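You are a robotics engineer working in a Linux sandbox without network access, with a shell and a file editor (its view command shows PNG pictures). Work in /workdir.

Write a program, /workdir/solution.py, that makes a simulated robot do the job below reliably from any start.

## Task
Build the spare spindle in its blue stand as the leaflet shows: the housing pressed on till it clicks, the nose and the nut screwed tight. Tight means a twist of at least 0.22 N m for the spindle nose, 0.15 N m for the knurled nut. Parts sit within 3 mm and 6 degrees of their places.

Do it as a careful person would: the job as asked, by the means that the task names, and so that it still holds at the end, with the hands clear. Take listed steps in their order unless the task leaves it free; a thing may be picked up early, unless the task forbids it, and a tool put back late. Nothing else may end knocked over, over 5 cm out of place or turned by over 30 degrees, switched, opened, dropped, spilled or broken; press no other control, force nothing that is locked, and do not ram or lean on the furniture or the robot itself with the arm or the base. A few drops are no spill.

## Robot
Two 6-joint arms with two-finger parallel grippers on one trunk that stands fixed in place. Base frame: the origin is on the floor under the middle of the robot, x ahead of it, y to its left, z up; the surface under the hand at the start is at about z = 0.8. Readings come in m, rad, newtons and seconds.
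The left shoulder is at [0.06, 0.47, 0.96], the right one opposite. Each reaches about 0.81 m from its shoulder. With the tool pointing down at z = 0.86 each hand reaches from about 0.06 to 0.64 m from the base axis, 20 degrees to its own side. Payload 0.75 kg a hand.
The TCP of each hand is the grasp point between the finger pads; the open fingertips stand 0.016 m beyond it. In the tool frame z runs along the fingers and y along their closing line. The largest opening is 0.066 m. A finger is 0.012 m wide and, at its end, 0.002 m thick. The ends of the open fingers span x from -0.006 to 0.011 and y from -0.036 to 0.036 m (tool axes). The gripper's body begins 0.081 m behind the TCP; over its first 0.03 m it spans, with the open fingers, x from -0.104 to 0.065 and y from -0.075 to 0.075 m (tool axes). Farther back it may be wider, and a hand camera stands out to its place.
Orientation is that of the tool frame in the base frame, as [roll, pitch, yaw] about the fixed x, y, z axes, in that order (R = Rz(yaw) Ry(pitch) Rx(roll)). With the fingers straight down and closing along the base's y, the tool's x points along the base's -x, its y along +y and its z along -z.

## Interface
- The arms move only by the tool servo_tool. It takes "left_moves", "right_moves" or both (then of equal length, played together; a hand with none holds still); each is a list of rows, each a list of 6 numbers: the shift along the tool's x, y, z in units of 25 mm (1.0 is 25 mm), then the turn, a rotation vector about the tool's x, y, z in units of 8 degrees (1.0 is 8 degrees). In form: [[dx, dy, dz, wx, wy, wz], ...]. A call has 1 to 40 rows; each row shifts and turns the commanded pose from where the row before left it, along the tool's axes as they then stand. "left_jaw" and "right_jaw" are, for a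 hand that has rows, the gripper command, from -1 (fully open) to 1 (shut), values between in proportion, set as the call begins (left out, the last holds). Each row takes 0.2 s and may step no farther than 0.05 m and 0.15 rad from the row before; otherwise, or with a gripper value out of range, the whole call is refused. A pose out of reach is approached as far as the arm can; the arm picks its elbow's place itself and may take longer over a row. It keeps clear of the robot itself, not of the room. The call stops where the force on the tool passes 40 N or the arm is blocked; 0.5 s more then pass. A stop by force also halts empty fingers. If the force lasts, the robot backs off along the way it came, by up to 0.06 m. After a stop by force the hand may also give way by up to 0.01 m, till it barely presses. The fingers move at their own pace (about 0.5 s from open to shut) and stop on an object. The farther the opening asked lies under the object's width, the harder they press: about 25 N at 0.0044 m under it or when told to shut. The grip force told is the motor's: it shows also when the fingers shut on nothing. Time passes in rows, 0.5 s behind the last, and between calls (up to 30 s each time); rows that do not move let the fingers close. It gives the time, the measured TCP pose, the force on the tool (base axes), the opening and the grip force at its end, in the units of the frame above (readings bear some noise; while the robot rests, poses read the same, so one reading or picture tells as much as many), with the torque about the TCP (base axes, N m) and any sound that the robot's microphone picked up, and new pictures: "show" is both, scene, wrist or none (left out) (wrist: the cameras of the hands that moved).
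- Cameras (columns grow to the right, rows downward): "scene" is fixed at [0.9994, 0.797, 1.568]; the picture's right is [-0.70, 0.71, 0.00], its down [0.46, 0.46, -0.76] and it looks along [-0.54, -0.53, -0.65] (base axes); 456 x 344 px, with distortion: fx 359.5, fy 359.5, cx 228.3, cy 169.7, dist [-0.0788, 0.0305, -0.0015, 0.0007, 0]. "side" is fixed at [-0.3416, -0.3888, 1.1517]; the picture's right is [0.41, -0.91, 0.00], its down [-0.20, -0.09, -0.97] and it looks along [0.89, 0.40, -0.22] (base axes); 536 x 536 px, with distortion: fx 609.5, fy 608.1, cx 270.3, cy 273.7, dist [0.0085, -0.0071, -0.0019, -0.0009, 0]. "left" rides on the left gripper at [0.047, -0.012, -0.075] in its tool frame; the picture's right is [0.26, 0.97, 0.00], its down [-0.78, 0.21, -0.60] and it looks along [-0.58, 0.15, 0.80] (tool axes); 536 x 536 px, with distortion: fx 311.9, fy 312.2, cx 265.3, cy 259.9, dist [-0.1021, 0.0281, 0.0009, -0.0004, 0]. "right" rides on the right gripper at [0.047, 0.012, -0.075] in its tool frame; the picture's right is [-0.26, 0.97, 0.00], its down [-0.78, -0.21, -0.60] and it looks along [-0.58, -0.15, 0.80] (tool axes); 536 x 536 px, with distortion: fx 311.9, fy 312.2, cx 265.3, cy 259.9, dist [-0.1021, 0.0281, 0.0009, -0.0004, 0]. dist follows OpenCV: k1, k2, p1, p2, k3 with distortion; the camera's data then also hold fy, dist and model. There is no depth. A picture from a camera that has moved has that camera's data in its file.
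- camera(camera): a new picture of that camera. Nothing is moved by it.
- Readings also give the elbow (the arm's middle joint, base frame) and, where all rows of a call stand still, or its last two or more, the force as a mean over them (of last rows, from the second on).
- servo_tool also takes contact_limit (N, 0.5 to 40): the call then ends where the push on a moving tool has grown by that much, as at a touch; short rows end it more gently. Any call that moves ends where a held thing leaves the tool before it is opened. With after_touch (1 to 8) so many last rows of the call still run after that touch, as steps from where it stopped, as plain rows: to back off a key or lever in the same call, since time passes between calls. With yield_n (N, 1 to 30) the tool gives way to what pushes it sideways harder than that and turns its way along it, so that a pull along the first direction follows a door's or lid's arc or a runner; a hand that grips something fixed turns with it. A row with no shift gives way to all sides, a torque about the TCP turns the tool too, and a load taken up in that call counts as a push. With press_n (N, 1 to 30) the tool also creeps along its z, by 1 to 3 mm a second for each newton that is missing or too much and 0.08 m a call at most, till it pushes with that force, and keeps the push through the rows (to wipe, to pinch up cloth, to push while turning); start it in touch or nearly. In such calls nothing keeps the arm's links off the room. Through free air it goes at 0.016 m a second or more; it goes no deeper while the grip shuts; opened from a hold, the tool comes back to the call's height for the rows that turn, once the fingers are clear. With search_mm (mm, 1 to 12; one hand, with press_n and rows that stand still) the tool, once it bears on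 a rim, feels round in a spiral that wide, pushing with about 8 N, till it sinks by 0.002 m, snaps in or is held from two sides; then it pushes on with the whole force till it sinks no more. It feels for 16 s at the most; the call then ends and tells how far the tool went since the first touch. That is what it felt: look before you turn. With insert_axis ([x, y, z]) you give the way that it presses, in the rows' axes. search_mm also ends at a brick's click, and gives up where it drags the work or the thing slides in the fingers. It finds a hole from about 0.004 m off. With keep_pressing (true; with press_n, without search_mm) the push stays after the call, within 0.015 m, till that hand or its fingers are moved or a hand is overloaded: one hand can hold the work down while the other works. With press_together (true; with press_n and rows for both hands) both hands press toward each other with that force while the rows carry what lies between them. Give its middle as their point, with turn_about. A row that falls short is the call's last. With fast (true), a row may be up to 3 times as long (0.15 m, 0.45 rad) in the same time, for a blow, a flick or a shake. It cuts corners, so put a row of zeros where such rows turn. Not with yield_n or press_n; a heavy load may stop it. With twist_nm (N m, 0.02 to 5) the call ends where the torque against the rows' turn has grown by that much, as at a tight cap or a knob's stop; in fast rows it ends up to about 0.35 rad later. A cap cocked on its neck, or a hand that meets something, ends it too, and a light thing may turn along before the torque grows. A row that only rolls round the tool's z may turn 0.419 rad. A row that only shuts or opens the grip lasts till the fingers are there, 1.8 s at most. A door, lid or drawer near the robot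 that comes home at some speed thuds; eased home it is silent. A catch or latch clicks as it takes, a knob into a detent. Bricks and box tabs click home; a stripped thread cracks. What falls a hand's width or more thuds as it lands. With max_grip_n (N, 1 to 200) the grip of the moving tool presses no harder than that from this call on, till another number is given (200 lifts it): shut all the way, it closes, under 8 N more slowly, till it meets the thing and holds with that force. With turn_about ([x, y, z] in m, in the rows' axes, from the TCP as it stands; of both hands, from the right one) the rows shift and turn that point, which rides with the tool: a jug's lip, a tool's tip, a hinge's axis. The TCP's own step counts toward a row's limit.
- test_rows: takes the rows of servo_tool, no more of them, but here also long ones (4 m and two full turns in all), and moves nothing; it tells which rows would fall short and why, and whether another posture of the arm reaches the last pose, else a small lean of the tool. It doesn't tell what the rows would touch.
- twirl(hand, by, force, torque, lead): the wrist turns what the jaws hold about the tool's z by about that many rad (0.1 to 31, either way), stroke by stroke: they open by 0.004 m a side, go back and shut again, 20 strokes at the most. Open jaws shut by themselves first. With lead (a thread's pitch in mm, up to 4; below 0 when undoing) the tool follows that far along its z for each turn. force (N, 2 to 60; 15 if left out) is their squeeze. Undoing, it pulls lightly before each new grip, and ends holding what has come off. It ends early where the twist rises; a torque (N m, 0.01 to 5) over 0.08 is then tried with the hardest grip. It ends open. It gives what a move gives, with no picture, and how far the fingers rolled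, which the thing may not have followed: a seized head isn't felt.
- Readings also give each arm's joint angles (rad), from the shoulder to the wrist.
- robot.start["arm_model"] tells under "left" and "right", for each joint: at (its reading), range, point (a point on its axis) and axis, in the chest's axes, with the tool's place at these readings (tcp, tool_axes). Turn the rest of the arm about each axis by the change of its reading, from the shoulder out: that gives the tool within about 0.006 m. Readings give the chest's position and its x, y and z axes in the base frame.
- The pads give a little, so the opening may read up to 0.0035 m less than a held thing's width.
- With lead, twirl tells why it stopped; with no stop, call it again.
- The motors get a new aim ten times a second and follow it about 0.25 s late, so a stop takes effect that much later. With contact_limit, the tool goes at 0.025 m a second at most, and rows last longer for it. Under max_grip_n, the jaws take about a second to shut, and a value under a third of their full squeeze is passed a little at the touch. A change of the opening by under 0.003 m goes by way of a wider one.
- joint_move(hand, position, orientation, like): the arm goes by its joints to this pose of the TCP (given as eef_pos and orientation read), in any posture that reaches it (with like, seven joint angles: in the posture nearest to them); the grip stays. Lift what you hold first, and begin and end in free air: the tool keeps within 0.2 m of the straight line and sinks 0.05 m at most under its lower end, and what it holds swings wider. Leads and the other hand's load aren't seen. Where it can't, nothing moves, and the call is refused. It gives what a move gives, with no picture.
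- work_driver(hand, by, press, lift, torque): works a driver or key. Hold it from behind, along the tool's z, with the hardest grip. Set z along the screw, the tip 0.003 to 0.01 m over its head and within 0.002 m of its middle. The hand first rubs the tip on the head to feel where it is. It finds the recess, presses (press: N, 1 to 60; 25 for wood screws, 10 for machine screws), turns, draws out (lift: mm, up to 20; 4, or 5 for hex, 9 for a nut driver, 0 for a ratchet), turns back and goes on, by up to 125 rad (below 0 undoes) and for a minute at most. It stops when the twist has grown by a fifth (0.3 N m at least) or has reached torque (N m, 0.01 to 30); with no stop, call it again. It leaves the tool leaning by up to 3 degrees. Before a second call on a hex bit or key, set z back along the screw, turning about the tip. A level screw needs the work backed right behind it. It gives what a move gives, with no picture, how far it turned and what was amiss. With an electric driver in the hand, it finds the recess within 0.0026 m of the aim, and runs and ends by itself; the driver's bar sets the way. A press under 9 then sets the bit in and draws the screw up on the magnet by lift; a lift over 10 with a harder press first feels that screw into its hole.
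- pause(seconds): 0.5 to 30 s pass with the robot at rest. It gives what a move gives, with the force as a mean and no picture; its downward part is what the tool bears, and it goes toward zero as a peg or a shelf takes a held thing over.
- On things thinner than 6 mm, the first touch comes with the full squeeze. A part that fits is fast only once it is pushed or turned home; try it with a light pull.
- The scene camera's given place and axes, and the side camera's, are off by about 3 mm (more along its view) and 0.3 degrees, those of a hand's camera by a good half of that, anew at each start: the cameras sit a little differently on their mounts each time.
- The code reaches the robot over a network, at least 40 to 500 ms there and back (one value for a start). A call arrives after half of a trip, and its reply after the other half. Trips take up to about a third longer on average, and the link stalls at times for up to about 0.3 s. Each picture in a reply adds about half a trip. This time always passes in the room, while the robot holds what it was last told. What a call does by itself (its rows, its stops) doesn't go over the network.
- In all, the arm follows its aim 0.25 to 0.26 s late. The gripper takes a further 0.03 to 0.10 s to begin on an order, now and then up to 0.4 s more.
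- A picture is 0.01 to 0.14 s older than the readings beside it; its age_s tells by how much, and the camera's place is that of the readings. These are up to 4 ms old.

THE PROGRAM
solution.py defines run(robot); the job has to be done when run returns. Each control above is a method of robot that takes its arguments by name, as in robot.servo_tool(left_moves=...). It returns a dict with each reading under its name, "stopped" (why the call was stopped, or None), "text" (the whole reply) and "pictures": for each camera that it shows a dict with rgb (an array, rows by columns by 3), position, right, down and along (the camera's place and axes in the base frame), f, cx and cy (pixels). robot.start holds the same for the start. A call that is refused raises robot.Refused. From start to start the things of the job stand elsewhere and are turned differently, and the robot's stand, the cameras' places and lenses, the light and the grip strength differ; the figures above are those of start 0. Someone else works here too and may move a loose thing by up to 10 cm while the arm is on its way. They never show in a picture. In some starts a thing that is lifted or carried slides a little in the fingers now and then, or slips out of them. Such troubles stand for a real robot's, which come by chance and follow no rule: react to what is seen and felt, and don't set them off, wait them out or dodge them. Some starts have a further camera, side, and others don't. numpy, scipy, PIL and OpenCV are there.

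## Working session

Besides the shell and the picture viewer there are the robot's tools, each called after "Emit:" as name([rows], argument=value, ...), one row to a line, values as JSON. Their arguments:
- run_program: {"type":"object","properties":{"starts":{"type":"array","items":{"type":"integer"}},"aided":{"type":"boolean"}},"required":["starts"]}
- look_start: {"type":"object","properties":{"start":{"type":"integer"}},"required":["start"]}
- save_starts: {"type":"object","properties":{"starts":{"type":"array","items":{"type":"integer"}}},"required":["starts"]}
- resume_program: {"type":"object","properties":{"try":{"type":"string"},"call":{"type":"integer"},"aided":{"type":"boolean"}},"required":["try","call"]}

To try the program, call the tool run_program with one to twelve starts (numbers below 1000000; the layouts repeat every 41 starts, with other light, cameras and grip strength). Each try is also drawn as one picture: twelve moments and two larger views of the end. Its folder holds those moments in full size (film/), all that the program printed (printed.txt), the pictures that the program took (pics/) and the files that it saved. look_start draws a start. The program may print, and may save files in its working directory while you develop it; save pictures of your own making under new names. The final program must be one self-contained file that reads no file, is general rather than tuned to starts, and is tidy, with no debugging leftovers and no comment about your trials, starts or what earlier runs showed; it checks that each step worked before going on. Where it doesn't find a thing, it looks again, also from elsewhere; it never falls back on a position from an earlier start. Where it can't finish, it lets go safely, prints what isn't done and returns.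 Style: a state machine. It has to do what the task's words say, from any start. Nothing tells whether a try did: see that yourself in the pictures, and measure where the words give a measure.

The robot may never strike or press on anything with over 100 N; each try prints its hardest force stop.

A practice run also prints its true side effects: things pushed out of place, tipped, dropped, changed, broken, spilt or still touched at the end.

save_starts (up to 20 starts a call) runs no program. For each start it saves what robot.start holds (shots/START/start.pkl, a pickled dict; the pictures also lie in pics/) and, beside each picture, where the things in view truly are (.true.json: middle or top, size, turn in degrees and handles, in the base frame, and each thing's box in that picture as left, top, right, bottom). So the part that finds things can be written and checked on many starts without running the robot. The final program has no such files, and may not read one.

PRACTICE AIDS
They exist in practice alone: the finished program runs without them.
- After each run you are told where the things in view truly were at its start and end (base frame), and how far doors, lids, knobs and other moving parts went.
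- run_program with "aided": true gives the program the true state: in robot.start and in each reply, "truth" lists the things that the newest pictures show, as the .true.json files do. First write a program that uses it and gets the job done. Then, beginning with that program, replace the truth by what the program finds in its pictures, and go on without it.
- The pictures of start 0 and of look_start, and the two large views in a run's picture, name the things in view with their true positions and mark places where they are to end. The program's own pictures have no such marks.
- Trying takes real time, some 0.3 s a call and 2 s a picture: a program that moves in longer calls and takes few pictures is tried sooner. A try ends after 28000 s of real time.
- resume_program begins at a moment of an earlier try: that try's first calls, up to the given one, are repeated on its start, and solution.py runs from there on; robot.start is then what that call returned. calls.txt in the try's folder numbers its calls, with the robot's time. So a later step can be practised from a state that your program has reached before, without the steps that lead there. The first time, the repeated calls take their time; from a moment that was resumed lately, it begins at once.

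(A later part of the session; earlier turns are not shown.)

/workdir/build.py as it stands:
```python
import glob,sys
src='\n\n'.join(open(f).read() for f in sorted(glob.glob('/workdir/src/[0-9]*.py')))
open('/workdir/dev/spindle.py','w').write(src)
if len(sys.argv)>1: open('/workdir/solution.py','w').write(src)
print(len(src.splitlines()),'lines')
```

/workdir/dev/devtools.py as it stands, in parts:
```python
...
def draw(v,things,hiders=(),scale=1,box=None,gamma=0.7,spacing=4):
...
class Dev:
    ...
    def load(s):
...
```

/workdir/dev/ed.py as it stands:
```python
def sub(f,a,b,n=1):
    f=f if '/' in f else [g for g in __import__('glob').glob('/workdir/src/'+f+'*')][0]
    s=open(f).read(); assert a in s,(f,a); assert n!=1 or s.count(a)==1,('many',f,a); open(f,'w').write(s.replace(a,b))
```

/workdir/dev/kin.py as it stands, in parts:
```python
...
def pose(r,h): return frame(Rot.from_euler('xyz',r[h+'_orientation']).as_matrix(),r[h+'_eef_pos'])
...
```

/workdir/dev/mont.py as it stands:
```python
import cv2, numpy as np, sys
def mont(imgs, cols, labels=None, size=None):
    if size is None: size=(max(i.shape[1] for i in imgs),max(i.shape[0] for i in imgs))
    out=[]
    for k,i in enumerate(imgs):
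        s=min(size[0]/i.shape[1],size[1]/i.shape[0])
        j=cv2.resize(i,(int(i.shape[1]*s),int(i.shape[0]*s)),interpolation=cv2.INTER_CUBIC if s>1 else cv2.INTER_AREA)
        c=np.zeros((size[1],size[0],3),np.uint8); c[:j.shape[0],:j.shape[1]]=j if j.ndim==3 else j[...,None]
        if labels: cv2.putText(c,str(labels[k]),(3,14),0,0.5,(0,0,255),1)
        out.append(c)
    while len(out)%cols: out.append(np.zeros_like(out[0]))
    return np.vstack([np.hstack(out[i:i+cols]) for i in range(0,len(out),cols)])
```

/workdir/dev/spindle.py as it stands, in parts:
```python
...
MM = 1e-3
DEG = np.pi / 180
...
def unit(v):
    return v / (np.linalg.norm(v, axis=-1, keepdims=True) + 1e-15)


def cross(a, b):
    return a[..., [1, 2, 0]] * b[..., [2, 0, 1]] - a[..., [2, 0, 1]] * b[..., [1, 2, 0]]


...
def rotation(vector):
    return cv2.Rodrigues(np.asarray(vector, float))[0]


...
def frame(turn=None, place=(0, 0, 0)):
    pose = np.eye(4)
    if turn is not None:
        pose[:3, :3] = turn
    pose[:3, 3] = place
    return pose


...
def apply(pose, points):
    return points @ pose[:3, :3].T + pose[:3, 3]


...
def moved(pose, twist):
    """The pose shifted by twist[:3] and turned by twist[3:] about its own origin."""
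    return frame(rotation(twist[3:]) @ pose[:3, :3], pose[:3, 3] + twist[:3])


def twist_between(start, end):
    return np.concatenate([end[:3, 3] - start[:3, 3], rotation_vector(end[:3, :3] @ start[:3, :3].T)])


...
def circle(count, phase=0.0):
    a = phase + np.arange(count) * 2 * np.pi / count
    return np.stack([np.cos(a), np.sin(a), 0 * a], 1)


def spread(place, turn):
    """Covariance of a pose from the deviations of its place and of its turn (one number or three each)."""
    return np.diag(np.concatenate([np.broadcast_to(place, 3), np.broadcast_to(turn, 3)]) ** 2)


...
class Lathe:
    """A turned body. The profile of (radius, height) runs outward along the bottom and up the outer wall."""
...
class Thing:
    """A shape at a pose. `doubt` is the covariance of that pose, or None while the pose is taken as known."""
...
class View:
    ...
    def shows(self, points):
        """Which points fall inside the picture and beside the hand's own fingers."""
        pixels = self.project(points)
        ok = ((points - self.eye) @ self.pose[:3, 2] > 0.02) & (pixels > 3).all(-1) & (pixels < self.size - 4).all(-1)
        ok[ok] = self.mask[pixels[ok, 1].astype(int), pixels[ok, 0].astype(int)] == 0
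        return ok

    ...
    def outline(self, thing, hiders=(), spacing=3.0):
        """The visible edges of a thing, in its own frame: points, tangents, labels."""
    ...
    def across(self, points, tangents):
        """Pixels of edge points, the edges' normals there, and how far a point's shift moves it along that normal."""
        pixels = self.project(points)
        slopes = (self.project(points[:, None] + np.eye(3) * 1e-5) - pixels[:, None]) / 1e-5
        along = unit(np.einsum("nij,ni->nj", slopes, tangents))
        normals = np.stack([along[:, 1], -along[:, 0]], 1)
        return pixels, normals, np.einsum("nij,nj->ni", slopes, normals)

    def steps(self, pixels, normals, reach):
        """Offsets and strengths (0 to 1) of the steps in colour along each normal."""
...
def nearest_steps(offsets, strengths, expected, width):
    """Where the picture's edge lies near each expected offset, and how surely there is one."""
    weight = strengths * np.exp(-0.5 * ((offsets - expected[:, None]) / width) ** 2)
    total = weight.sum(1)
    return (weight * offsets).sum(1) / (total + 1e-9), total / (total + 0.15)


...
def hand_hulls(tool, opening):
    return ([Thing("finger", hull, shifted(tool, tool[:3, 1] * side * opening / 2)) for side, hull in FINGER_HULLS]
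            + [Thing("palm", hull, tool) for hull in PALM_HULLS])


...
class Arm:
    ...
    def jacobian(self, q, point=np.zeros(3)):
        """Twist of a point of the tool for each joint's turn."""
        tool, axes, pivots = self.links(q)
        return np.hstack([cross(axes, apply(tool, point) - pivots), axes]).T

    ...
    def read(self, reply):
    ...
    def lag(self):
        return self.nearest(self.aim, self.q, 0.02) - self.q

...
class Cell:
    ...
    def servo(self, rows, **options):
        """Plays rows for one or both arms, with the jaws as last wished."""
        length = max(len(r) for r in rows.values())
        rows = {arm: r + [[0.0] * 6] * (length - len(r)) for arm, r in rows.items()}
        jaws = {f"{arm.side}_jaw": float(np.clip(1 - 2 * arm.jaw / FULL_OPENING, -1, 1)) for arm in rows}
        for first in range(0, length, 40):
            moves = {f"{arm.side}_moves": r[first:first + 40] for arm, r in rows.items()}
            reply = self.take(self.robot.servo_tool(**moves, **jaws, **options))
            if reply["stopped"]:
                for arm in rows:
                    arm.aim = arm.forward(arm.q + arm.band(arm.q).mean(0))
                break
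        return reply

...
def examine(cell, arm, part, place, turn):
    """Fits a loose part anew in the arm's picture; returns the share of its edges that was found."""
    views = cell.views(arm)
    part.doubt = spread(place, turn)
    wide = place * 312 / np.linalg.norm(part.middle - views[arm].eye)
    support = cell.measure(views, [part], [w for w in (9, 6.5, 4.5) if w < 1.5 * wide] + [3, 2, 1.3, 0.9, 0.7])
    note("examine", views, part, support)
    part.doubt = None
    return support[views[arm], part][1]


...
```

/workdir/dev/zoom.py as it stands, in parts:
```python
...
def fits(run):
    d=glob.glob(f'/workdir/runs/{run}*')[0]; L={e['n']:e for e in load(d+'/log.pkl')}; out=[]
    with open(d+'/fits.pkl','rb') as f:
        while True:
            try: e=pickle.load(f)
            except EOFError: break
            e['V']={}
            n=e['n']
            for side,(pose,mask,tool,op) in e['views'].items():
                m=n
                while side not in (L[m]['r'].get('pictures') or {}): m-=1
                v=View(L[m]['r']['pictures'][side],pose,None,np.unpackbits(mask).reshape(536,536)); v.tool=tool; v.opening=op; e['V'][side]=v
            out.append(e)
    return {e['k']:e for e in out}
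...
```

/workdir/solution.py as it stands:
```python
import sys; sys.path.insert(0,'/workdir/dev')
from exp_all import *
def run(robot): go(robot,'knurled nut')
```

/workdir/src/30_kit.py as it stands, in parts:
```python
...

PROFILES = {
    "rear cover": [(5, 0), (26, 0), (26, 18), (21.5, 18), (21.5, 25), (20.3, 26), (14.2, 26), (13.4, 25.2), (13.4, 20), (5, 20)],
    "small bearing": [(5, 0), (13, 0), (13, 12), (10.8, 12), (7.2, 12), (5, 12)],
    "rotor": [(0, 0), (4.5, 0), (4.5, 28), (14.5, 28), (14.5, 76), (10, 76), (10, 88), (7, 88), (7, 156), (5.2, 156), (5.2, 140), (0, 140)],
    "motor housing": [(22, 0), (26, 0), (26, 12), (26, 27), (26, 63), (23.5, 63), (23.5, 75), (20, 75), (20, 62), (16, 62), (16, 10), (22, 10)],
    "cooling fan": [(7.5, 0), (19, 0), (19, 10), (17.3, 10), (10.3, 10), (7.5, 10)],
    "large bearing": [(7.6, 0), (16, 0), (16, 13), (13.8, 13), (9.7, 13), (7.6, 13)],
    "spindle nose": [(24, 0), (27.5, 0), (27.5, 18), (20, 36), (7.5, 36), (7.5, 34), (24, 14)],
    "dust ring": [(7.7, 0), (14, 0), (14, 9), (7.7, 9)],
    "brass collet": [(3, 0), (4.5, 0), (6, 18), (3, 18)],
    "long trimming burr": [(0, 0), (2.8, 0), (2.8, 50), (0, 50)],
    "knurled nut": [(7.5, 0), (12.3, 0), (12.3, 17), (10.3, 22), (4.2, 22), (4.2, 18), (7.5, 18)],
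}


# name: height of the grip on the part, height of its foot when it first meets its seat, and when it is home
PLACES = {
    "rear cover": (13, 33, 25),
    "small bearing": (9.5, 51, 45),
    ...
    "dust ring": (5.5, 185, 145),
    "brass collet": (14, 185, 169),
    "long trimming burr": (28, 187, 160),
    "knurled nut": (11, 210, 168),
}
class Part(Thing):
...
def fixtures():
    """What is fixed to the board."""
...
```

View /workdir/v/a.png

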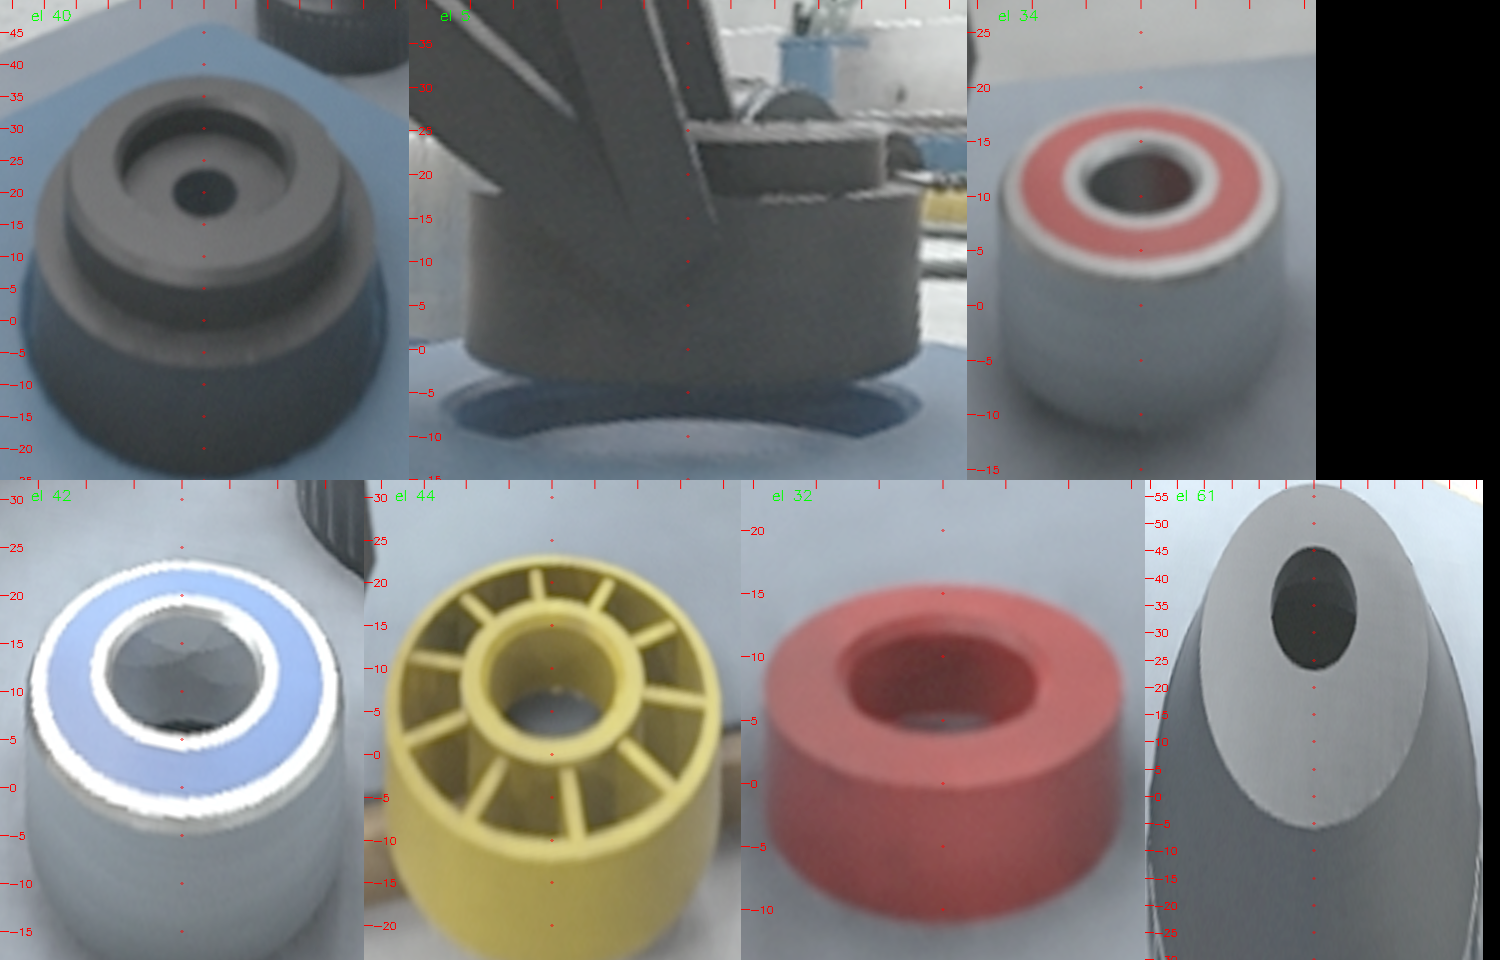

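View /workdir/v/b.png

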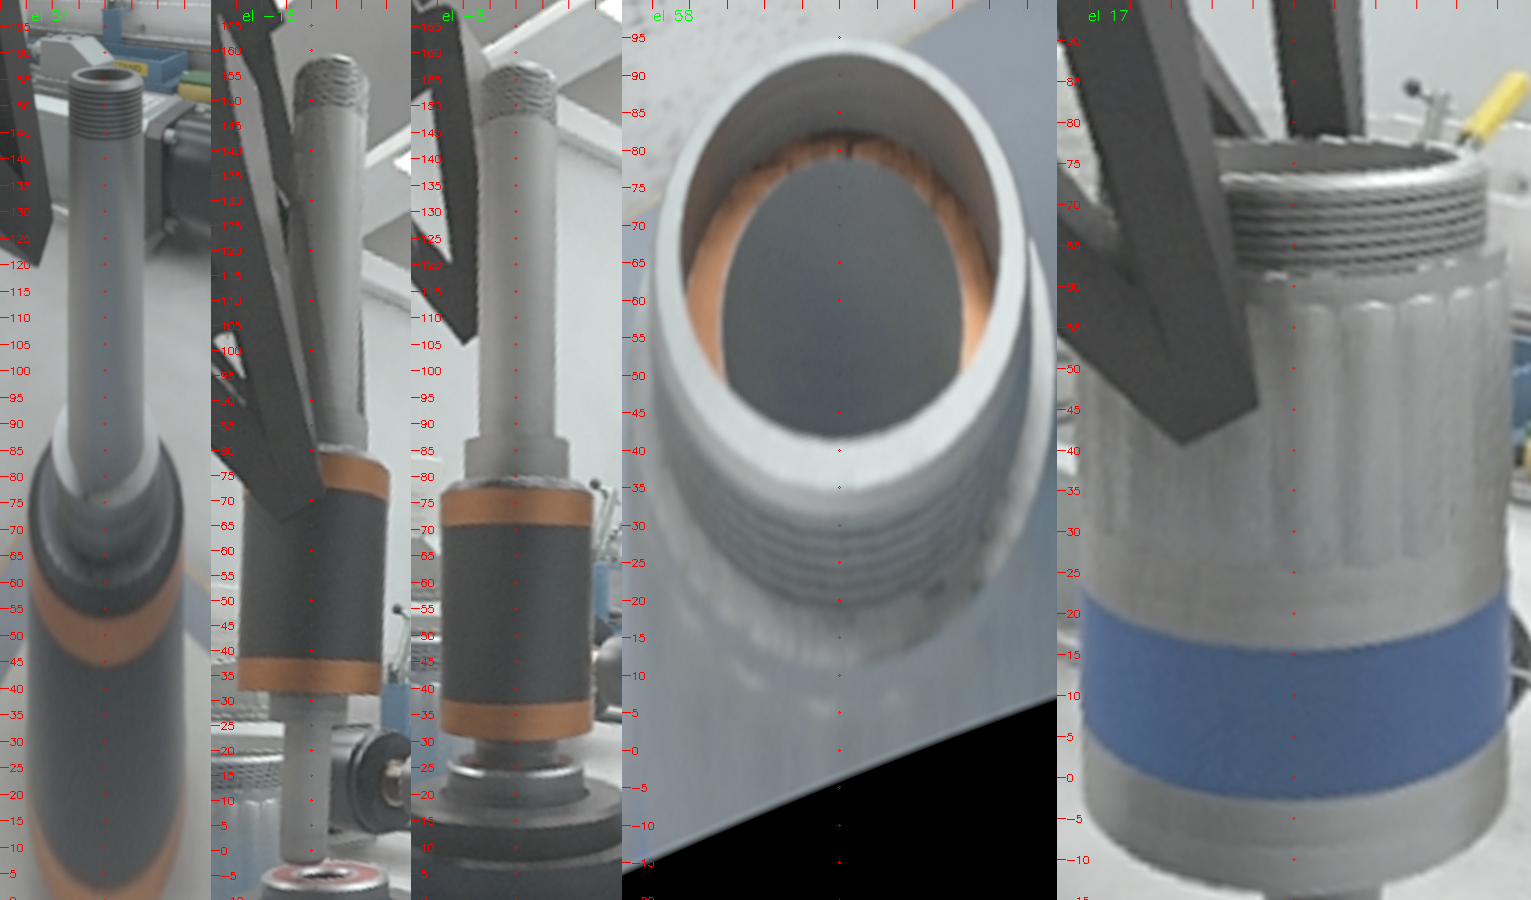

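```bash
cd /workdir; cat > dev/ba2.py <<'E'
import sys; sys.path.insert(0,'/workdir/dev')
from zoom import *
SEAT={"rear cover":25,"small bearing":45,"rotor":29,"motor housing":45,"cooling fan":117,"large bearing":127,"spindle nose":109,"dust ring":145,"brass collet":175,"long trimming burr":165,"knurled nut":178}
def records(runs):
    R=[]
    for r in runs:
        for e in fits(r).values():
            if e['what']!='calib': e['run']=r; R.append(e)
    return R
def refine(name,prof,R,faint=(),fixed=(),iters=(2,1.5,1.2,1,0.8,0.7,0.7,0.7),show=None):
    prof=np.array(prof,float); H=prof[:,1].max(); keys={}; idx=-np.ones(prof.shape,int)
    for i,p in enumerate(prof):
        for j in (0,1):
            if p[j]==0 or (j==1 and p[j]==H) or (j,p[j]) in fixed: continue
            idx[i,j]=keys.setdefault((j,p[j]),len(keys))
    x0=np.array([k[1] for k in keys]); x=x0.copy(); obs=[]
    for e in R:
        if name not in e['things']: continue
        P=e['things'][name].copy(); own=e['part']==name
        seated=np.hypot(*P[:2,3])<0.004 and abs(P[2,3]*1e3-SEAT[name])<3 and not (own and e['what'] in('down','on'))
        mat=P[2,3]<0.006 and abs(P[2,2])>0.995
        if not own and not (mat or seated): continue
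        if not any(v.shows(P[None,:3,3]+UP*H/2e3)[0] and np.linalg.norm(v.eye-P[:3,3])<0.2+H/1e3 for v in e['V'].values()) and not own: continue
        if mat or seated: P=frame(None,[P[0,3],P[1,3],SEAT[name]*MM*seated+(name=='rotor')*mat*0.002]); D=spread([2*MM,2*MM,0.3*MM],0.2*DEG)
        else: D=spread(2*MM,2*DEG)
        hid=[BOARD]+fixtures()[3:]+[Thing(n,Part(n).shape,p) for n,p in e['things'].items() if n!=name]
        obs.append(dict(e=e,P0=P,P=P.copy(),D=D,hid={s:hid+sum([hand_hulls(w.tool,w.opening) for t,w in e['V'].items() if t!=s],[]) for s in e['V']},own=own))
    for w in iters:
        cur=np.where(idx>=0,x[idx],prof); shape=Lathe([tuple(p) for p in cur],faint); A=np.eye(len(x))/1.5**2; b=-A@(x-x0); stat={}
        for o in obs:
            t=Thing(name,shape,o['P']); M=np.zeros((6+len(x),)*2); g=np.zeros(6+len(x)); M[:6,:6]=np.linalg.inv(o['D']); g[:6]=-M[:6,:6]@twist_between(o['P0'],o['P']); S=[]
            for s,v in o['e']['V'].items():
                pts,tan,lab=v.outline(t,o['hid'][s])
                if not len(pts): continue
                W=apply(t.pose,pts); px,nrm,pull=v.across(W,tan@t.pose[:3,:3].T); off,sure=nearest_steps(*v.steps(px,nrm,int(2.5*w+2)),np.zeros(len(px)),w)
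                J=np.zeros((len(pts),6+len(x))); J[:,:6]=np.hstack([pull,cross(W-t.place,pull)]); pl=pull@t.pose[:3,:3]*MM; d=np.stack([(pl*unit(pts*(1,1,0))).sum(1),pl[:,2]],1)
                for m,l in enumerate(lab):
                    i=l%100; i2=(i+1)%len(cur); f=0 if l<100 else (pts[m,2]/MM-cur[i,1])/(cur[i2,1]-cur[i,1])
                    for ii,ff in ((i,1-f),(i2,f)):
                        for j in (0,1):
                            if idx[ii,j]>=0: J[m,6+idx[ii,j]]+=ff*d[m,j]
                    stat.setdefault(l,[]).append(sure[m])
                wt=sure/(2*w)**2; M+=J.T*wt@J; g+=J.T*wt@off; S+=list(sure)
            o['M'],o['g'],o['S']=M,g,np.mean(S) if S else 0; K=M[6:,:6]@np.linalg.inv(M[:6,:6]); A+=M[6:,6:]-K@M[:6,6:]; b+=g[6:]-K@g[:6]
        dx=1.5*np.linalg.solve(A,b); x+=dx
        for o in obs: o['P']=moved(o['P'],np.linalg.solve(o['M'][:6,:6],o['g'][:6]-o['M'][:6,6:]@dx))
    cur=np.where(idx>=0,x[idx],prof); sd=np.sqrt(np.diag(np.linalg.inv(A)))
    print(name,len(obs),'obs; own support',np.array([o['S'] for o in obs if o['own']]).round(2))
    print('   ',' '.join(f"({r:.1f},{z:.1f})"+(f"[{np.mean(stat[i]):.2f}]" if i in stat else '') for i,(r,z) in enumerate(cur)))
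    return cur,obs,shape
E
cat > dev/t27.py <<'E'
from ba2 import *
R=records(['022','023','024','028'])
P={
"rear cover": [(5,0),(25.2,0),(26,0.8),(26,19.5),(21.5,19.5),(21.5,24.8),(20.3,26),(14.2,26),(13.4,25.2),(13.4,20),(5,20)],
"small bearing": [(5,0),(12.4,0),(13,0.6),(13,11.4),(12.4,12),(11.2,12),(7.2,12),(5.8,12),(5,11.2)],
"rotor": [(0,0),(3.8,0),(4.5,0.8),(4.5,28),(8,28),(8,33),(14.5,33),(14.5,40),(14.5,73),(14.5,80),(10,80),(10,88),(7,88),(7,146),(7,155),(6.2,156),(5.2,156),(5.2,140),(0,140)],
"motor housing": [(22,0),(26,0),(26,8),(26,24),(26,64),(23.5,64),(23.5,74),(22.7,75),(20.3,75),(20.3,58),(16,58),(16,10),(22,10)],
"cooling fan": [(7.5,0),(19,0),(19,10),(17.5,10),(10.3,10),(8.3,10),(7.5,9.2)],
"large bearing": [(7.6,0),(15.4,0),(16,0.6),(16,12.4),(15.4,13),(14,13),(9.7,13),(8.4,13),(7.6,12.2)],
"spindle nose": [(24,0),(27.5,0),(27.5,18),(20,36),(7.5,36),(7.5,32),(24,14)],
"dust ring": [(7.5,0),(14,0),(14,9),(8.4,9),(7.5,8.1)],
"brass collet": [(3.2,0),(3.9,0),(4.9,10),(6,10),(6,18),(3.9,18),(3.2,17.2)],
"long trimming burr": [(0,0),(2.3,0),(2.9,0.8),(2.9,28),(4,28),(4,31),(3.2,31),(3.2,50),(0,50)]}
for n in sys.argv[1:] or P:
    n=[k for k in P if n in k][0]; refine(n,P[n],R)
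E
cd dev; time python t27.py
```

```text
rear cover 19 obs; own support [0.72 0.72 0.74 0.7 ]
    (5.1,0.0) (25.0,0.0)[0.66] (26.0,0.9)[0.60] (26.0,18.9)[0.77] (21.8,18.9)[0.60] (21.8,24.8)[0.72] (20.6,26.0)[0.71] (14.2,26.0)[0.71] (13.0,24.8)[0.66] (13.0,20.0)[0.75] (5.1,20.0)[0.84]
small bearing 18 obs; own support [0.65 0.6  0.73 0.73 0.74 0.74 0.77]
    (5.3,0.0)[0.54] (12.6,0.0)[0.64] (12.7,0.2)[0.64] (12.7,11.9)[0.70] (12.6,12.0)[0.69] (10.9,12.0)[0.78] (7.2,12.0)[0.79] (5.4,12.0)[0.68] (5.3,11.5)[0.72]
rotor 32 obs; own support [0.49 0.51 0.64 0.57 0.61 0.56 0.65]
    (0.0,0.0) (3.8,0.0) (4.8,-2.0)[0.66] (4.8,28.1)[0.62] (7.8,28.1)[0.49] (7.8,31.3)[0.55] (14.5,31.3)[0.73] (14.5,37.4)[0.65] (14.5,72.1)[0.36] (14.5,79.5)[0.47] (10.0,79.5)[0.44] (10.0,88.1)[0.52] (7.2,88.1)[0.52] (7.2,146.1)[0.73] (7.2,154.8)[0.63] (5.3,156.0)[0.77] (5.3,156.0)[0.78] (5.3,140.0) (0.0,140.0)
motor housing 28 obs; own support [0.41 0.52 0.7  0.59 0.58 0.62 0.7 ]
    (22.0,0.0) (26.1,0.0)[0.68] (26.1,10.2)[0.71] (26.1,26.2)[0.70] (26.1,65.2)[0.64] (23.8,65.2)[0.63] (23.8,73.9)[0.62] (23.1,75.0)[0.65] (20.3,75.0)[0.76] (20.3,57.7)[0.34] (16.2,57.7)[0.27] (16.2,10.0) (22.0,10.0)
cooling fan 21 obs; own support [0.81 0.8  0.76 0.75 0.76 0.73 0.75]
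    (8.4,0.0)[0.81] (19.0,0.0)[0.71] (19.0,10.0)[0.59] (17.4,10.0)[0.82] (10.6,10.0)[0.84] (8.3,10.0)[0.79] (8.4,8.1)[0.64]
large bearing 17 obs; own support [0.74 0.76 0.75 0.68 0.7  0.7  0.68]
    (7.9,0.0)[0.76] (15.6,0.0)[0.67] (15.6,-0.0)[0.65] (15.6,13.0)[0.69] (15.6,13.0)[0.66] (14.0,13.0)[0.83] (9.7,13.0)[0.77] (8.1,13.0)[0.72] (7.9,12.5)[0.73]
spindle nose 14 obs; own support [0.75 0.78 0.78 0.76 0.77 0.73]
    (25.0,0.0)[0.33] (27.6,0.0)[0.79] (27.6,18.9)[0.72] (20.1,36.0)[0.78] (8.0,36.0)[0.80] (8.0,32.3)[0.35] (25.0,13.9)[0.40]
dust ring 11 obs; own support [0.76 0.79 0.76 0.8  0.79 0.8  0.81]
    (7.7,0.0)[0.22] (14.1,0.0)[0.83] (14.1,9.0)[0.82] (8.5,9.0)[0.76] (7.7,7.9)[0.73]
brass collet 10 obs; own support [0.83 0.83 0.81 0.74 0.72 0.67 0.66]
    (3.9,0.0)[0.79] (3.9,0.0)[0.83] (5.2,9.7) (5.9,9.7)[0.66] (5.9,18.0)[0.78] (3.9,18.0)[0.80] (3.9,18.0)[0.80]
long trimming burr 5 obs; own support [0.67 0.74 0.81]
    (0.0,0.0) (2.3,0.0)[0.86] (2.8,0.8)[0.86] (2.8,28.5) (4.0,28.5)[0.85] (4.0,31.4)[0.59] (3.4,31.4)[0.45] (3.4,50.0)[0.74] (0.0,50.0)
real	0m33.644s
user	0m32.459s
sys	0m1.103s
```

```bash
cd /workdir/dev; cat > t27.py <<'E'
from ba2 import *
R=records(['022','023','024','028'])
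P={
"rotor": [(0,0),(4.7,0),(4.7,28),(7.8,28),(7.8,32),(14.5,32),(14.5,39),(14.5,73),(14.5,80),(10,80),(10,88),(7.2,88),(7.2,146),(7.2,156),(5.3,156),(5.3,140),(0,140)],
"motor housing": [(22,0),(26,0),(26,10),(26,26),(26,65),(23.6,65),(23.6,75),(20.3,75),(20.3,58),(16,58),(16,10.1),(22,10.1)]}
ims=[]
for n in P:
    cur,obs,shape=refine(n,P[n],R,iters=(6,5,4,3,2,1.5,1.2,1,0.8,0.7,0.7))
    for o in [o for o in obs if o['own']][:2]:
        v=list(o['e']['V'].values())[0]; t=Thing(n,shape,o['P']); print(o['P'][:3,3]*1e3,o['P'][:2,2]*57.3)
        ims.append(draw(v,[t],list(o['hid'].values())[0],1.4,spacing=6))
cv2.imwrite('../v/a.png',mont(ims,2,['']*4))
E
python t27.py
```

```text
rotor 32 obs; own support [0.68 0.67 0.74 0.68 0.69 0.67 0.63]
    (0.0,0.0) (4.8,0.0)[0.66] (4.8,26.2)[0.57] (7.8,26.2)[0.62] (7.8,32.4)[0.53] (14.5,32.4)[0.76] (14.5,38.5)[0.71] (14.5,76.6)[0.70] (14.5,78.9)[0.43] (9.9,78.9)[0.57] (9.9,86.9)[0.59] (7.3,86.9)[0.67] (7.3,146.7)[0.68] (7.3,156.0)[0.55] (5.3,156.0)[0.73] (5.3,140.0) (0.0,140.0)
[ 80.36 225.3    2.44] [-0.06 -0.14]
[ 80.71 225.2    2.36] [0.4  0.19]
motor housing 28 obs; own support [0.57 0.58 0.68 0.6  0.6  0.63 0.66]
    (22.0,0.0) (26.1,0.0)[0.67] (26.1,10.3)[0.73] (26.1,26.2)[0.72] (26.1,66.0)[0.56] (23.0,66.0)[0.42] (23.0,75.0)[0.67] (20.3,75.0)[0.76] (20.3,59.9)[0.56] (15.8,59.9)[0.37] (15.8,10.1) (22.0,10.1)
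[ 52.78 104.74   0.57] [-0.14 -0.27]
[ 53.36 104.11   0.71] [-0.55  0.44]
```

View /workdir/v/a.png

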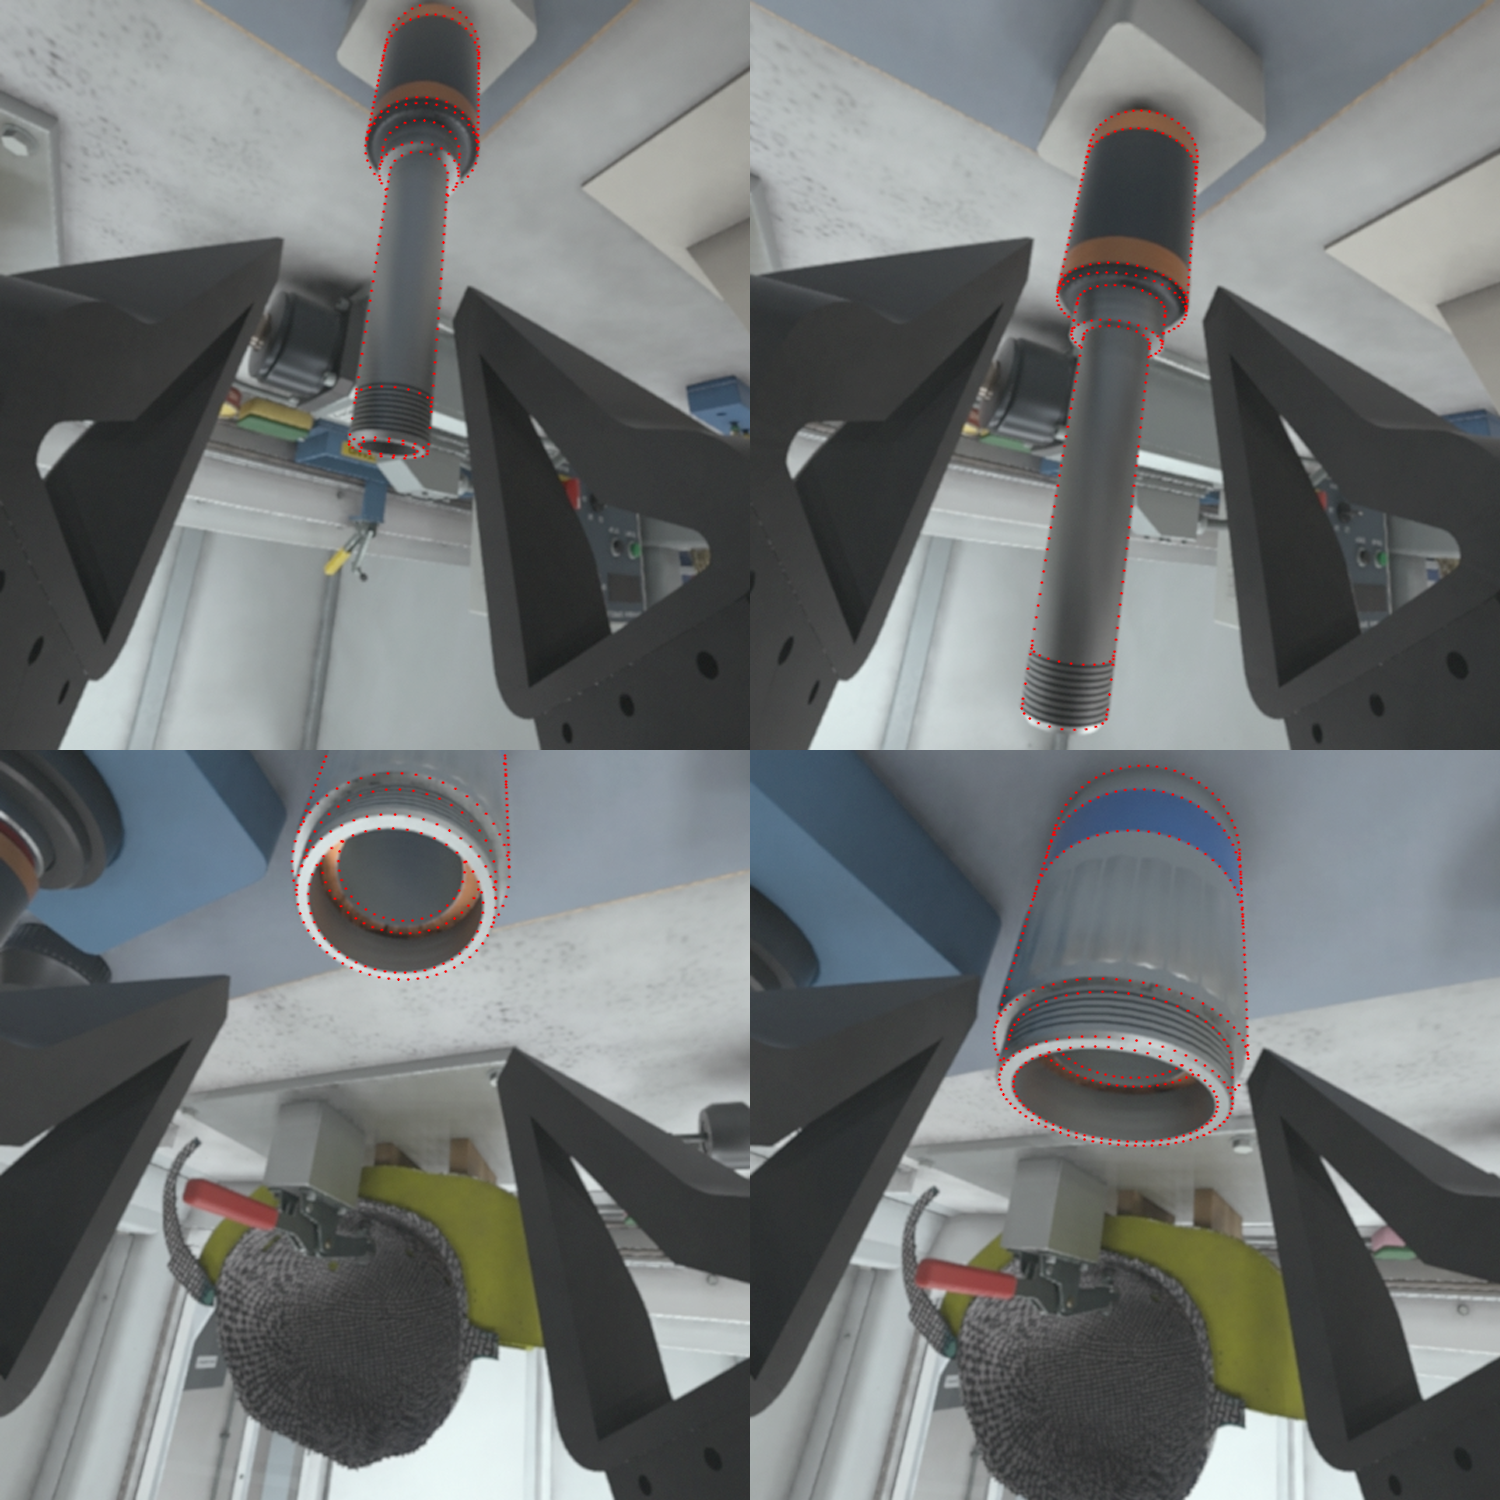

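```bash
cd /workdir/dev; cat > t27.py <<'E'
from ba2 import *
R=records(['022','023','024','028'])
P={
"rotor": [(0,0),(4.8,0),(4.8,28),(7.8,28),(7.8,32.3),(14.5,32.3),(14.5,38.5),(14.5,70.3),(14.5,76.5),(13,78),(9.9,78),(9.9,87.5),(7.2,87.5),(7.2,146),(7.2,155),(6.3,156),(5.3,156),(5.3,140),(0,140)],
"motor housing": [(22,0),(26,0),(26,10),(26,26),(26,64),(23.7,64),(23.7,74),(22.9,75),(20.3,75),(20.3,59),(16,59),(16,10.1),(22,10.1)]}
for n in P: refine(n,P[n],R,iters=(3,2,1.5,1.2,1,0.8,0.7,0.7))
E
python t27.py
```

```text
rotor 32 obs; own support [0.55 0.69 0.74 0.67 0.69 0.67 0.72]
    (0.0,0.0) (4.8,0.0)[0.65] (4.8,29.8)[0.65] (7.7,29.8)[0.53] (7.7,33.2)[0.53] (14.5,33.2)[0.73] (14.5,39.4)[0.71] (14.5,71.4)[0.67] (14.5,77.7)[0.67] (12.2,79.9)[0.61] (9.9,79.9)[0.61] (9.9,87.9)[0.70] (7.2,87.9)[0.71] (7.2,146.3)[0.68] (7.2,154.8)[0.65] (5.3,156.0)[0.78] (5.2,156.0)[0.78] (5.2,140.0) (0.0,140.0)
motor housing 28 obs; own support [0.65 0.53 0.72 0.6  0.6  0.61 0.7 ]
    (22.0,0.0) (26.1,0.0)[0.67] (26.1,10.3)[0.72] (26.1,26.2)[0.71] (26.1,65.2)[0.66] (23.8,65.2)[0.64] (23.8,73.8)[0.62] (23.0,75.0)[0.67] (20.3,75.0)[0.78] (20.3,59.9)[0.54] (15.8,59.9)[0.36] (15.8,10.1) (22.0,10.1)
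```

```bash
cd /workdir; cat > /tmp/e.py <<'E'
import sys,re; sys.path.insert(0,'/workdir/dev')
from ed import sub
s=open('src/30_kit.py').read()
a=s.index('PROFILES = {'); b=s.index('# name: height')
s=s[:a]+'''PROFILES = {
    "rear cover": [(5.1, 0), (25, 0), (26, 0.9), (26, 19), (21.8, 19), (21.8, 24.8), (20.6, 26), (14.2, 26), (13.2, 24.9),
                   (13.2, 20), (5.1, 20)],
    "small bearing": [(5.3, 0), (12.7, 0), (12.7, 12), (10.9, 12), (7.2, 12), (5.3, 12)],
    "rotor": [(0, 0), (4.8, 0), (4.8, 28), (7.7, 28), (7.7, 33), (14.5, 33), (14.5, 39.3), (14.5, 71.4), (14.5, 77.7),
              (12.3, 80), (9.9, 80), (9.9, 88), (7.2, 88), (7.2, 146.3), (7.2, 154.8), (5.3, 156), (5.3, 140), (0, 140)],
    "motor housing": [(22, 0), (26.1, 0), (26.1, 10.2), (26.1, 26.2), (26.1, 65), (23.8, 65), (23.8, 73.8), (23, 75),
                      (20.3, 75), (20.3, 60), (16, 60), (16, 10), (22, 10)],
    "cooling fan": [(8, 0), (19, 0), (19, 10), (17.4, 10), (10.6, 10), (8.3, 10)],
    "large bearing": [(7.9, 0), (15.7, 0), (15.7, 13), (14, 13), (9.7, 13), (8, 13)],
    "spindle nose": [(24.5, 0), (27.6, 0), (27.6, 18.9), (20.1, 36), (8, 36), (8, 32), (24.5, 14)],
    "dust ring": [(7.7, 0), (14.1, 0), (14.1, 9), (8.5, 9), (7.7, 7.9)],
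    "brass collet": [(3.2, 0), (3.9, 0), (5.2, 9.7), (5.9, 9.7), (5.9, 18), (3.9, 18), (3.2, 17)],
    "long trimming burr": [(0, 0), (2.3, 0), (2.8, 0.8), (2.8, 28.5), (4, 28.5), (4, 31.4), (3.4, 31.4), (3.4, 50), (0, 50)],
    "knurled nut": [(7.5, 0), (12.3, 0), (12.3, 17), (10.3, 22), (4.2, 22), (4.2, 18), (7.5, 18)],
}

'''+s[b:]
open('src/30_kit.py','w').write(s)
sub('30','(14, 185, 169)','(15, 185, 175)')
sub('30','(28, 187, 160)','(41, 193, 165)')
sub('30','(11, 210, 168)','(11, 215, 178)')
sub('70','''    part.doubt = spread(place, turn)
''','''    part.doubt = spread(place, turn) if arm.held else spread([place, place, 0.4 * MM], 0.3 * DEG)
''')
E
python /tmp/e.py; python build.py
```

```text
1135 lines
```

Emit:
resume_program(try="028_start7", call=491, aided=true)

```text
start 7: the program ran to its end; ended at 1138 s after 72 calls; force stops 0; side effects: sp nut is still touched; picture: runs/029_start7/film.png
truly, at the start (base frame, m): rear cover middle [0.283, 0.266, 0.823], turned 98.0 degrees; small bearing middle [0.376, 0.225, 0.816], turned -14.0 degrees; rotor middle [0.475, 0.215, 0.89], turned -90.0 degrees; cooling fan middle [0.273, 0.09, 0.815], turned -75.0 degrees; large bearing middle [0.393, -0.133, 0.816], turned -151.0 degrees; dust ring middle [0.314, -0.127, 0.814], turned -127.0 degrees; brass collet middle [0.412, -0.181, 0.819], turned 104.0 degrees; long trimming burr middle [0.485, -0.23, 0.835], turned -90.0 degrees; motor housing middle [0.448, 0.094, 0.847], turned 39.0 degrees; spindle nose middle [0.46, -0.135, 0.828], turned -90.0 degrees; knurled nut middle [0.448, -0.282, 0.821], turned 179.0 degrees; spindle build stand middle [0.395, -0.01, 0.826], turned -90.0 degrees; spindle kit board middle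 [0.4, -0.01, 0.82], turned -90.0 degrees; toggle clamp lever middle [0.629, -0.097, 0.917], turned to -0.0 degrees (shut 0.0, open 62.0); carbon offcut middle [0.715, -0.279, 0.911], turned -90.0 degrees; toggle clamp arm middle [0.768, -0.097, 0.916], turned to 0.0 degrees (shut -1.0, open 100.0)
truly, at the end (base frame, m): rear cover middle [0.394, -0.01, 0.848], turned -51.0 degrees; rotor middle [0.395, -0.01, 0.917], turned 169.0 degrees; dust ring middle [0.395, -0.01, 0.96], turned -115.0 degrees; brass collet middle [0.395, -0.01, 0.994], turned 128.0 degrees; long trimming burr middle [0.394, -0.009, 1.01], turned -39.0 degrees; motor housing middle [0.395, -0.01, 0.891], turned -148.0 degrees; spindle nose middle [0.395, -0.01, 0.937], turned 132.0 degrees; knurled nut middle [0.394, -0.008, 1.027], turned -110.0 degrees; spindle build stand middle [0.395, -0.011, 0.826], turned -90.0 degrees; spindle kit board middle [0.4, -0.01, 0.82], turned -90.0 degrees; toggle clamp lever middle [0.629, -0.097, 0.917], turned to -0.0 degrees (shut 0.0, open 62.0); black router burr middle [0.69, 0.181, 0.85], turned 0.0 degrees; toggle clamp arm middle [0.768, -0.097, 0.916], turned to 0.0 degrees (shut -1.0, open 100.0); collet nut middle [0.69, 0.208, 0.85], turned 0.0 degrees; carbon helmet shell middle [0.827, -0.088, 0.981], turned -90.0 degrees; carbon offcut middle [0.715, -0.279, 0.911], turned -90.0 degrees
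truly, parts that move: toggle clamp lever turns from 0 (shut) to 62 (open) degrees: -0 at the start, -0 to -0 on the way, -0 at the end; toggle clamp arm turns from -1 (shut) to 100 (open) degrees: 0 at the start, 0 to 0 on the way, 0 at the end
resuming /workdir/ckpt/7_1014.0.pkl 1014.3 brass collet
```

```bash
cd /workdir/runs/029_start7; cat notes.txt | grep -v "hand\|step\|glide [17]" | sed 's/  */ /g;s/lag.*//' | cut -c1-200
```

```text
[491] long trimming burr right 0.71 lean 25
[495] #1 examine long trimming burr [ 90.63 -220.07 0.01] tilt [-0. -0.1] burr:101/0.70
[498] #2 examine long trimming burr [ 90.63 -220.02 0.05] tilt [-0. -0.2] burr:115/0.71
[501] gripped right open 6.0 pinch [ 91.19 -219.51 40.4 ] F [0. 0.7 7. ] 
[503] #3 examine long trimming burr [ 91.53 -220.34 47.61] tilt [-0.4 -0.3] burr:112/0.78
[503] lifted right open 6.0 pinch [ 91.97 -220.41 87.63] F [ 0.4 1. -2.8] grip pt [ 0.25 -0.16 -1.21] lean 24.9 side -0.2
[504] TRUTH long trimming burr [ 91. -221. 47.] tilt 0 yaw -90.0 [47. 97.]
[505] CHECKPOINT holding long trimming burr call 505 time 1041.2 real 32 cpu 4
[508] placing 0.0 way [-0.11 0.45 -1. ] q [ 0.92 0.47 0.89 -0.04 1.39 -0. ]
[509] #4 align long trimming burr [ 4.47 -12.28 214.17] tilt [0.8 0.4] stand:20/0.68 burr:112/0.77 collet:76/0.77 stand:13/0.71 burr:88/0.76 collet:59/0.69 | brass collet [ -0.62 -0.09 174.87] [-0.09 
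[512] #5 align2 long trimming burr [ 0.42 -3.84 199.36] tilt [0.4 0.3] stand:21/0.67 burr:112/0.77 collet:69/0.77 stand:12/0.69 burr:93/0.74 collet:60/0.65 | brass collet [ -0.6 -0.23 175.03] [-0.13 -
[513] glide 3.5 [-0.54 0.24 -0.23] [0.29 0.15] 
[515] glide 0.3 [ 0.52 -0.08 2.29] [0.19 0.02] 
[516] sink [ 0.13 -0.02] 191.7 [0.36 0.24] owed 0.0 F [1.3 1.6 0. ] 
[517] sink [0.19 0.26] 191.8 [0.3 0.15] owed 2.0 F [1.1 1.4 1.3] 
[518] sink [0.42 0.36] 189.8 [0.3 0.15] owed 0.0 F [2.5 1.4 2.5] 
[519] sink [-0.29 -0. ] 186.9 [0.44 0.33] owed 0.0 F [1.9 2. 2.1] 
[520] sink [-0.47 -0.53] 176.3 [0.56 0.66] owed 0.0 F [2.3 3.8 1.2] 
[521] sink [0.41 1.2 ] 174.9 [0.12 0.06] owed 6.1 F [2.1 4.7 8.4] 
[522] sink [0.84 1.75] 174.9 [-0.01 -0.12] owed 8.2 F [ 2.9 2.7 10.3] 
[523] sink [0.92 1.56] 174.9 [-0.18 -0.35] owed 10.1 F [ 2.2 3.3 11. ] 
[524] #6 down long trimming burr [ -0.31 1.18 174.48] tilt [ 0.9 -0.1] stand:26/0.68 burr:72/0.62 stand:11/0.70 burr:54/0.69
[526] []
[528] #7 left long trimming burr [ -0.94 -0.91 178.05] tilt [ 0.1 -0.1] stand:82/0.74 burr:71/0.53 rotor:45/0.73 stand:11/0.62 burr:74/0.56 rotor:52/0.73 | rotor [-1.12 -0.8 28.51] [0.2 0.21]
[529] TRUTH long trimming burr [ 0. -1. 175.] tilt 0 yaw -38.0 [175. 225.]
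[529] TRUTH rotor [ 0. -1. 29.] tilt 0 yaw 169.0 [ 29. 185.]
[530] CHECKPOINT long trimming burr call 530 time 1080.5 real 97 cpu 7
[530] knurled nut right 1.15 lean 25
[534] #8 examine knurled nut [ 52.98 -271.55 1.14] tilt [-0.2 0.1] nut:195/0.69
[537] #9 examine knurled nut [ 52.79 -271.46 1.51] tilt [-0.4 0.2] nut:222/0.67
[540] gripped right open 24.1 pinch [ 52.64 -271.1 11.57] F [0.9 1. 9.7] 
[542] #10 examine knurled nut [ 55.4 -270.29 47.41] tilt [-0.6 1.3] nut:162/0.75
[542] lifted right open 24.1 pinch [ 54.9 -269.81 58. ] F [ 1. -0.2 -3.3] grip pt [-0.57 -0.08 -0.18] lean 24.3 side 1.0
[543] TRUTH knurled nut [ 55. -271. 46.] tilt 0 yaw 179.0 [46. 69.]
[544] CHECKPOINT holding knurled nut call 544 time 1108.4 real 123 cpu 10
[547] placing 0.0 way [-0.11 0.45 -1. ] q [ 0.92 0.46 0.93 -0.03 1.36 0. ]
[548] #11 align knurled nut [ 1.91 -10.75 235.17] tilt [0.5 0. ] stand:26/0.69 nut:161/0.70 rotor:55/0.74 nut:77/0.74 rotor:48/0.77 | rotor [-1.49 -1.12 29.21] [0.25 0.4 ]
[551] #12 align2 knurled nut [ 0.01 -3.44 221.03] tilt [ 0.1 -0.2] stand:28/0.67 nut:162/0.71 rotor:59/0.76 nut:73/0.66 rotor:48/0.76 | rotor [-1.62 -1.18 29.31] [0.32 0.34]
[552] glide 3.5 [ 0.1 -0.35 -0.71] [ 0.14 -0.12] 
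[554] glide 0.3 [-0.4 -0.37 -1.72] [0.5 0.33] 
[555] sink [0.13 0.59] 213.1 [0.33 0.11] owed 1.5 F [1.5 2.1 1.6] 
[556] sink [0.05 0.69] 211.6 [0.33 0.1 ] owed 0.0 F [1.6 1.4 1.3] 
[557] sink [0.47 0.2 ] 209.3 [0.38 0.35] owed 0.0 F [1. 2.7 1.9] 
[558] sink [0.16 1.23] 206.8 [ 0.09 -0.22] owed 7.5 F [3.4 4.9 9.8] 
[559] sink [-0.5 1.88] 206.9 [-0. -0.35] owed 9.6 F [2.6 2.6 7.8] 
[560] sink [-0.51 2.07] 206.8 [-0.18 -0.58] owed 11.5 F [ 4. 4. 12.] 
[561] CHECKPOINT on knurled nut call 561 time 1135.6 real 162 cpu 12
[562] #13 on knurled nut [ -1.16 1.92 206.93] tilt [-0.1 -0.5] stand:30/0.69 nut:157/0.73 nut:74/0.69
[563] TRUTH knurled nut [ -1. 2. 206.] tilt 1 yaw -110.0 [206. 228.]
```

```bash
cd /workdir/dev; cat > t28.py <<'E'
from devtools import *
import glob
def series(run,side,ck):
    L=load(glob.glob(f'/workdir/runs/{run}*')[0]+'/log.pkl',False); c=pickle.load(open('/workdir/ckpt/'+ck,'rb'))[0]; a=c.arms[side=='right']; out=[]
    for e in L[1:]:
        if e['name']!='servo_tool': continue
        for r in e['kw'].get(side+'_moves',[]):
            r=np.array(r); a.aim=a.aim@frame(rotation(r[3:]*8*DEG),r[:3]*0.025)
        a.read(e['r'])
        if side+'_moves' in e['kw']: out.append(np.r_[a.lag(),a.jacobian(a.q).T@np.r_[a.force,a.torque],a.q])
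    return np.array(out)
X=np.vstack([series('026','right','7_549.6.pkl'),series('024','right','7_408.3.pkl'),series('029','right','7_1014.0.pkl'),series('027','right','7_769.9.pkl')])
for j in range(6):
    A=np.c_[X[:,j],np.ones(len(X))]; k=np.linalg.lstsq(A,X[:,6+j],rcond=None)[0]; print(j,k,'res',np.std(A@k-X[:,6+j]).round(3),'sd tau',np.std(X[:,6+j]).round(3))
im=np.full((600,1200,3),255,np.uint8)
for j in range(6):
    x,y=X[:,j],X[:,6+j]; ox,oy=j%3*400,j//3*300
    for a,b in zip(x,y): cv2.circle(im,(int(ox+20+360*(a-x.min())/np.ptp(x)),int(oy+280-260*(b-y.min())/np.ptp(y))),2,(255,0,0),-1)
    cv2.putText(im,f'q{j} lag {x.min()*1e3:.0f}..{x.max()*1e3:.0f} tau {y.min():.2f}..{y.max():.2f}',(ox+5,oy+14),0,0.5,(0,0,0))
cv2.imwrite('../v/a.png',im)
E
python t28.py
```

```text
0 [-104.99    0.18] res 0.542 sd tau 0.713
1 [-49.03  -1.76] res 1.884 sd tau 1.975
2 [-73.86  -0.86] res 1.457 sd tau 1.696
3 [-19.41  -0.15] res 0.251 sd tau 0.275
4 [30.17  0.27] res 0.798 sd tau 0.827
5 [-2.16 -0.  ] res 0.04 sd tau 0.042
```

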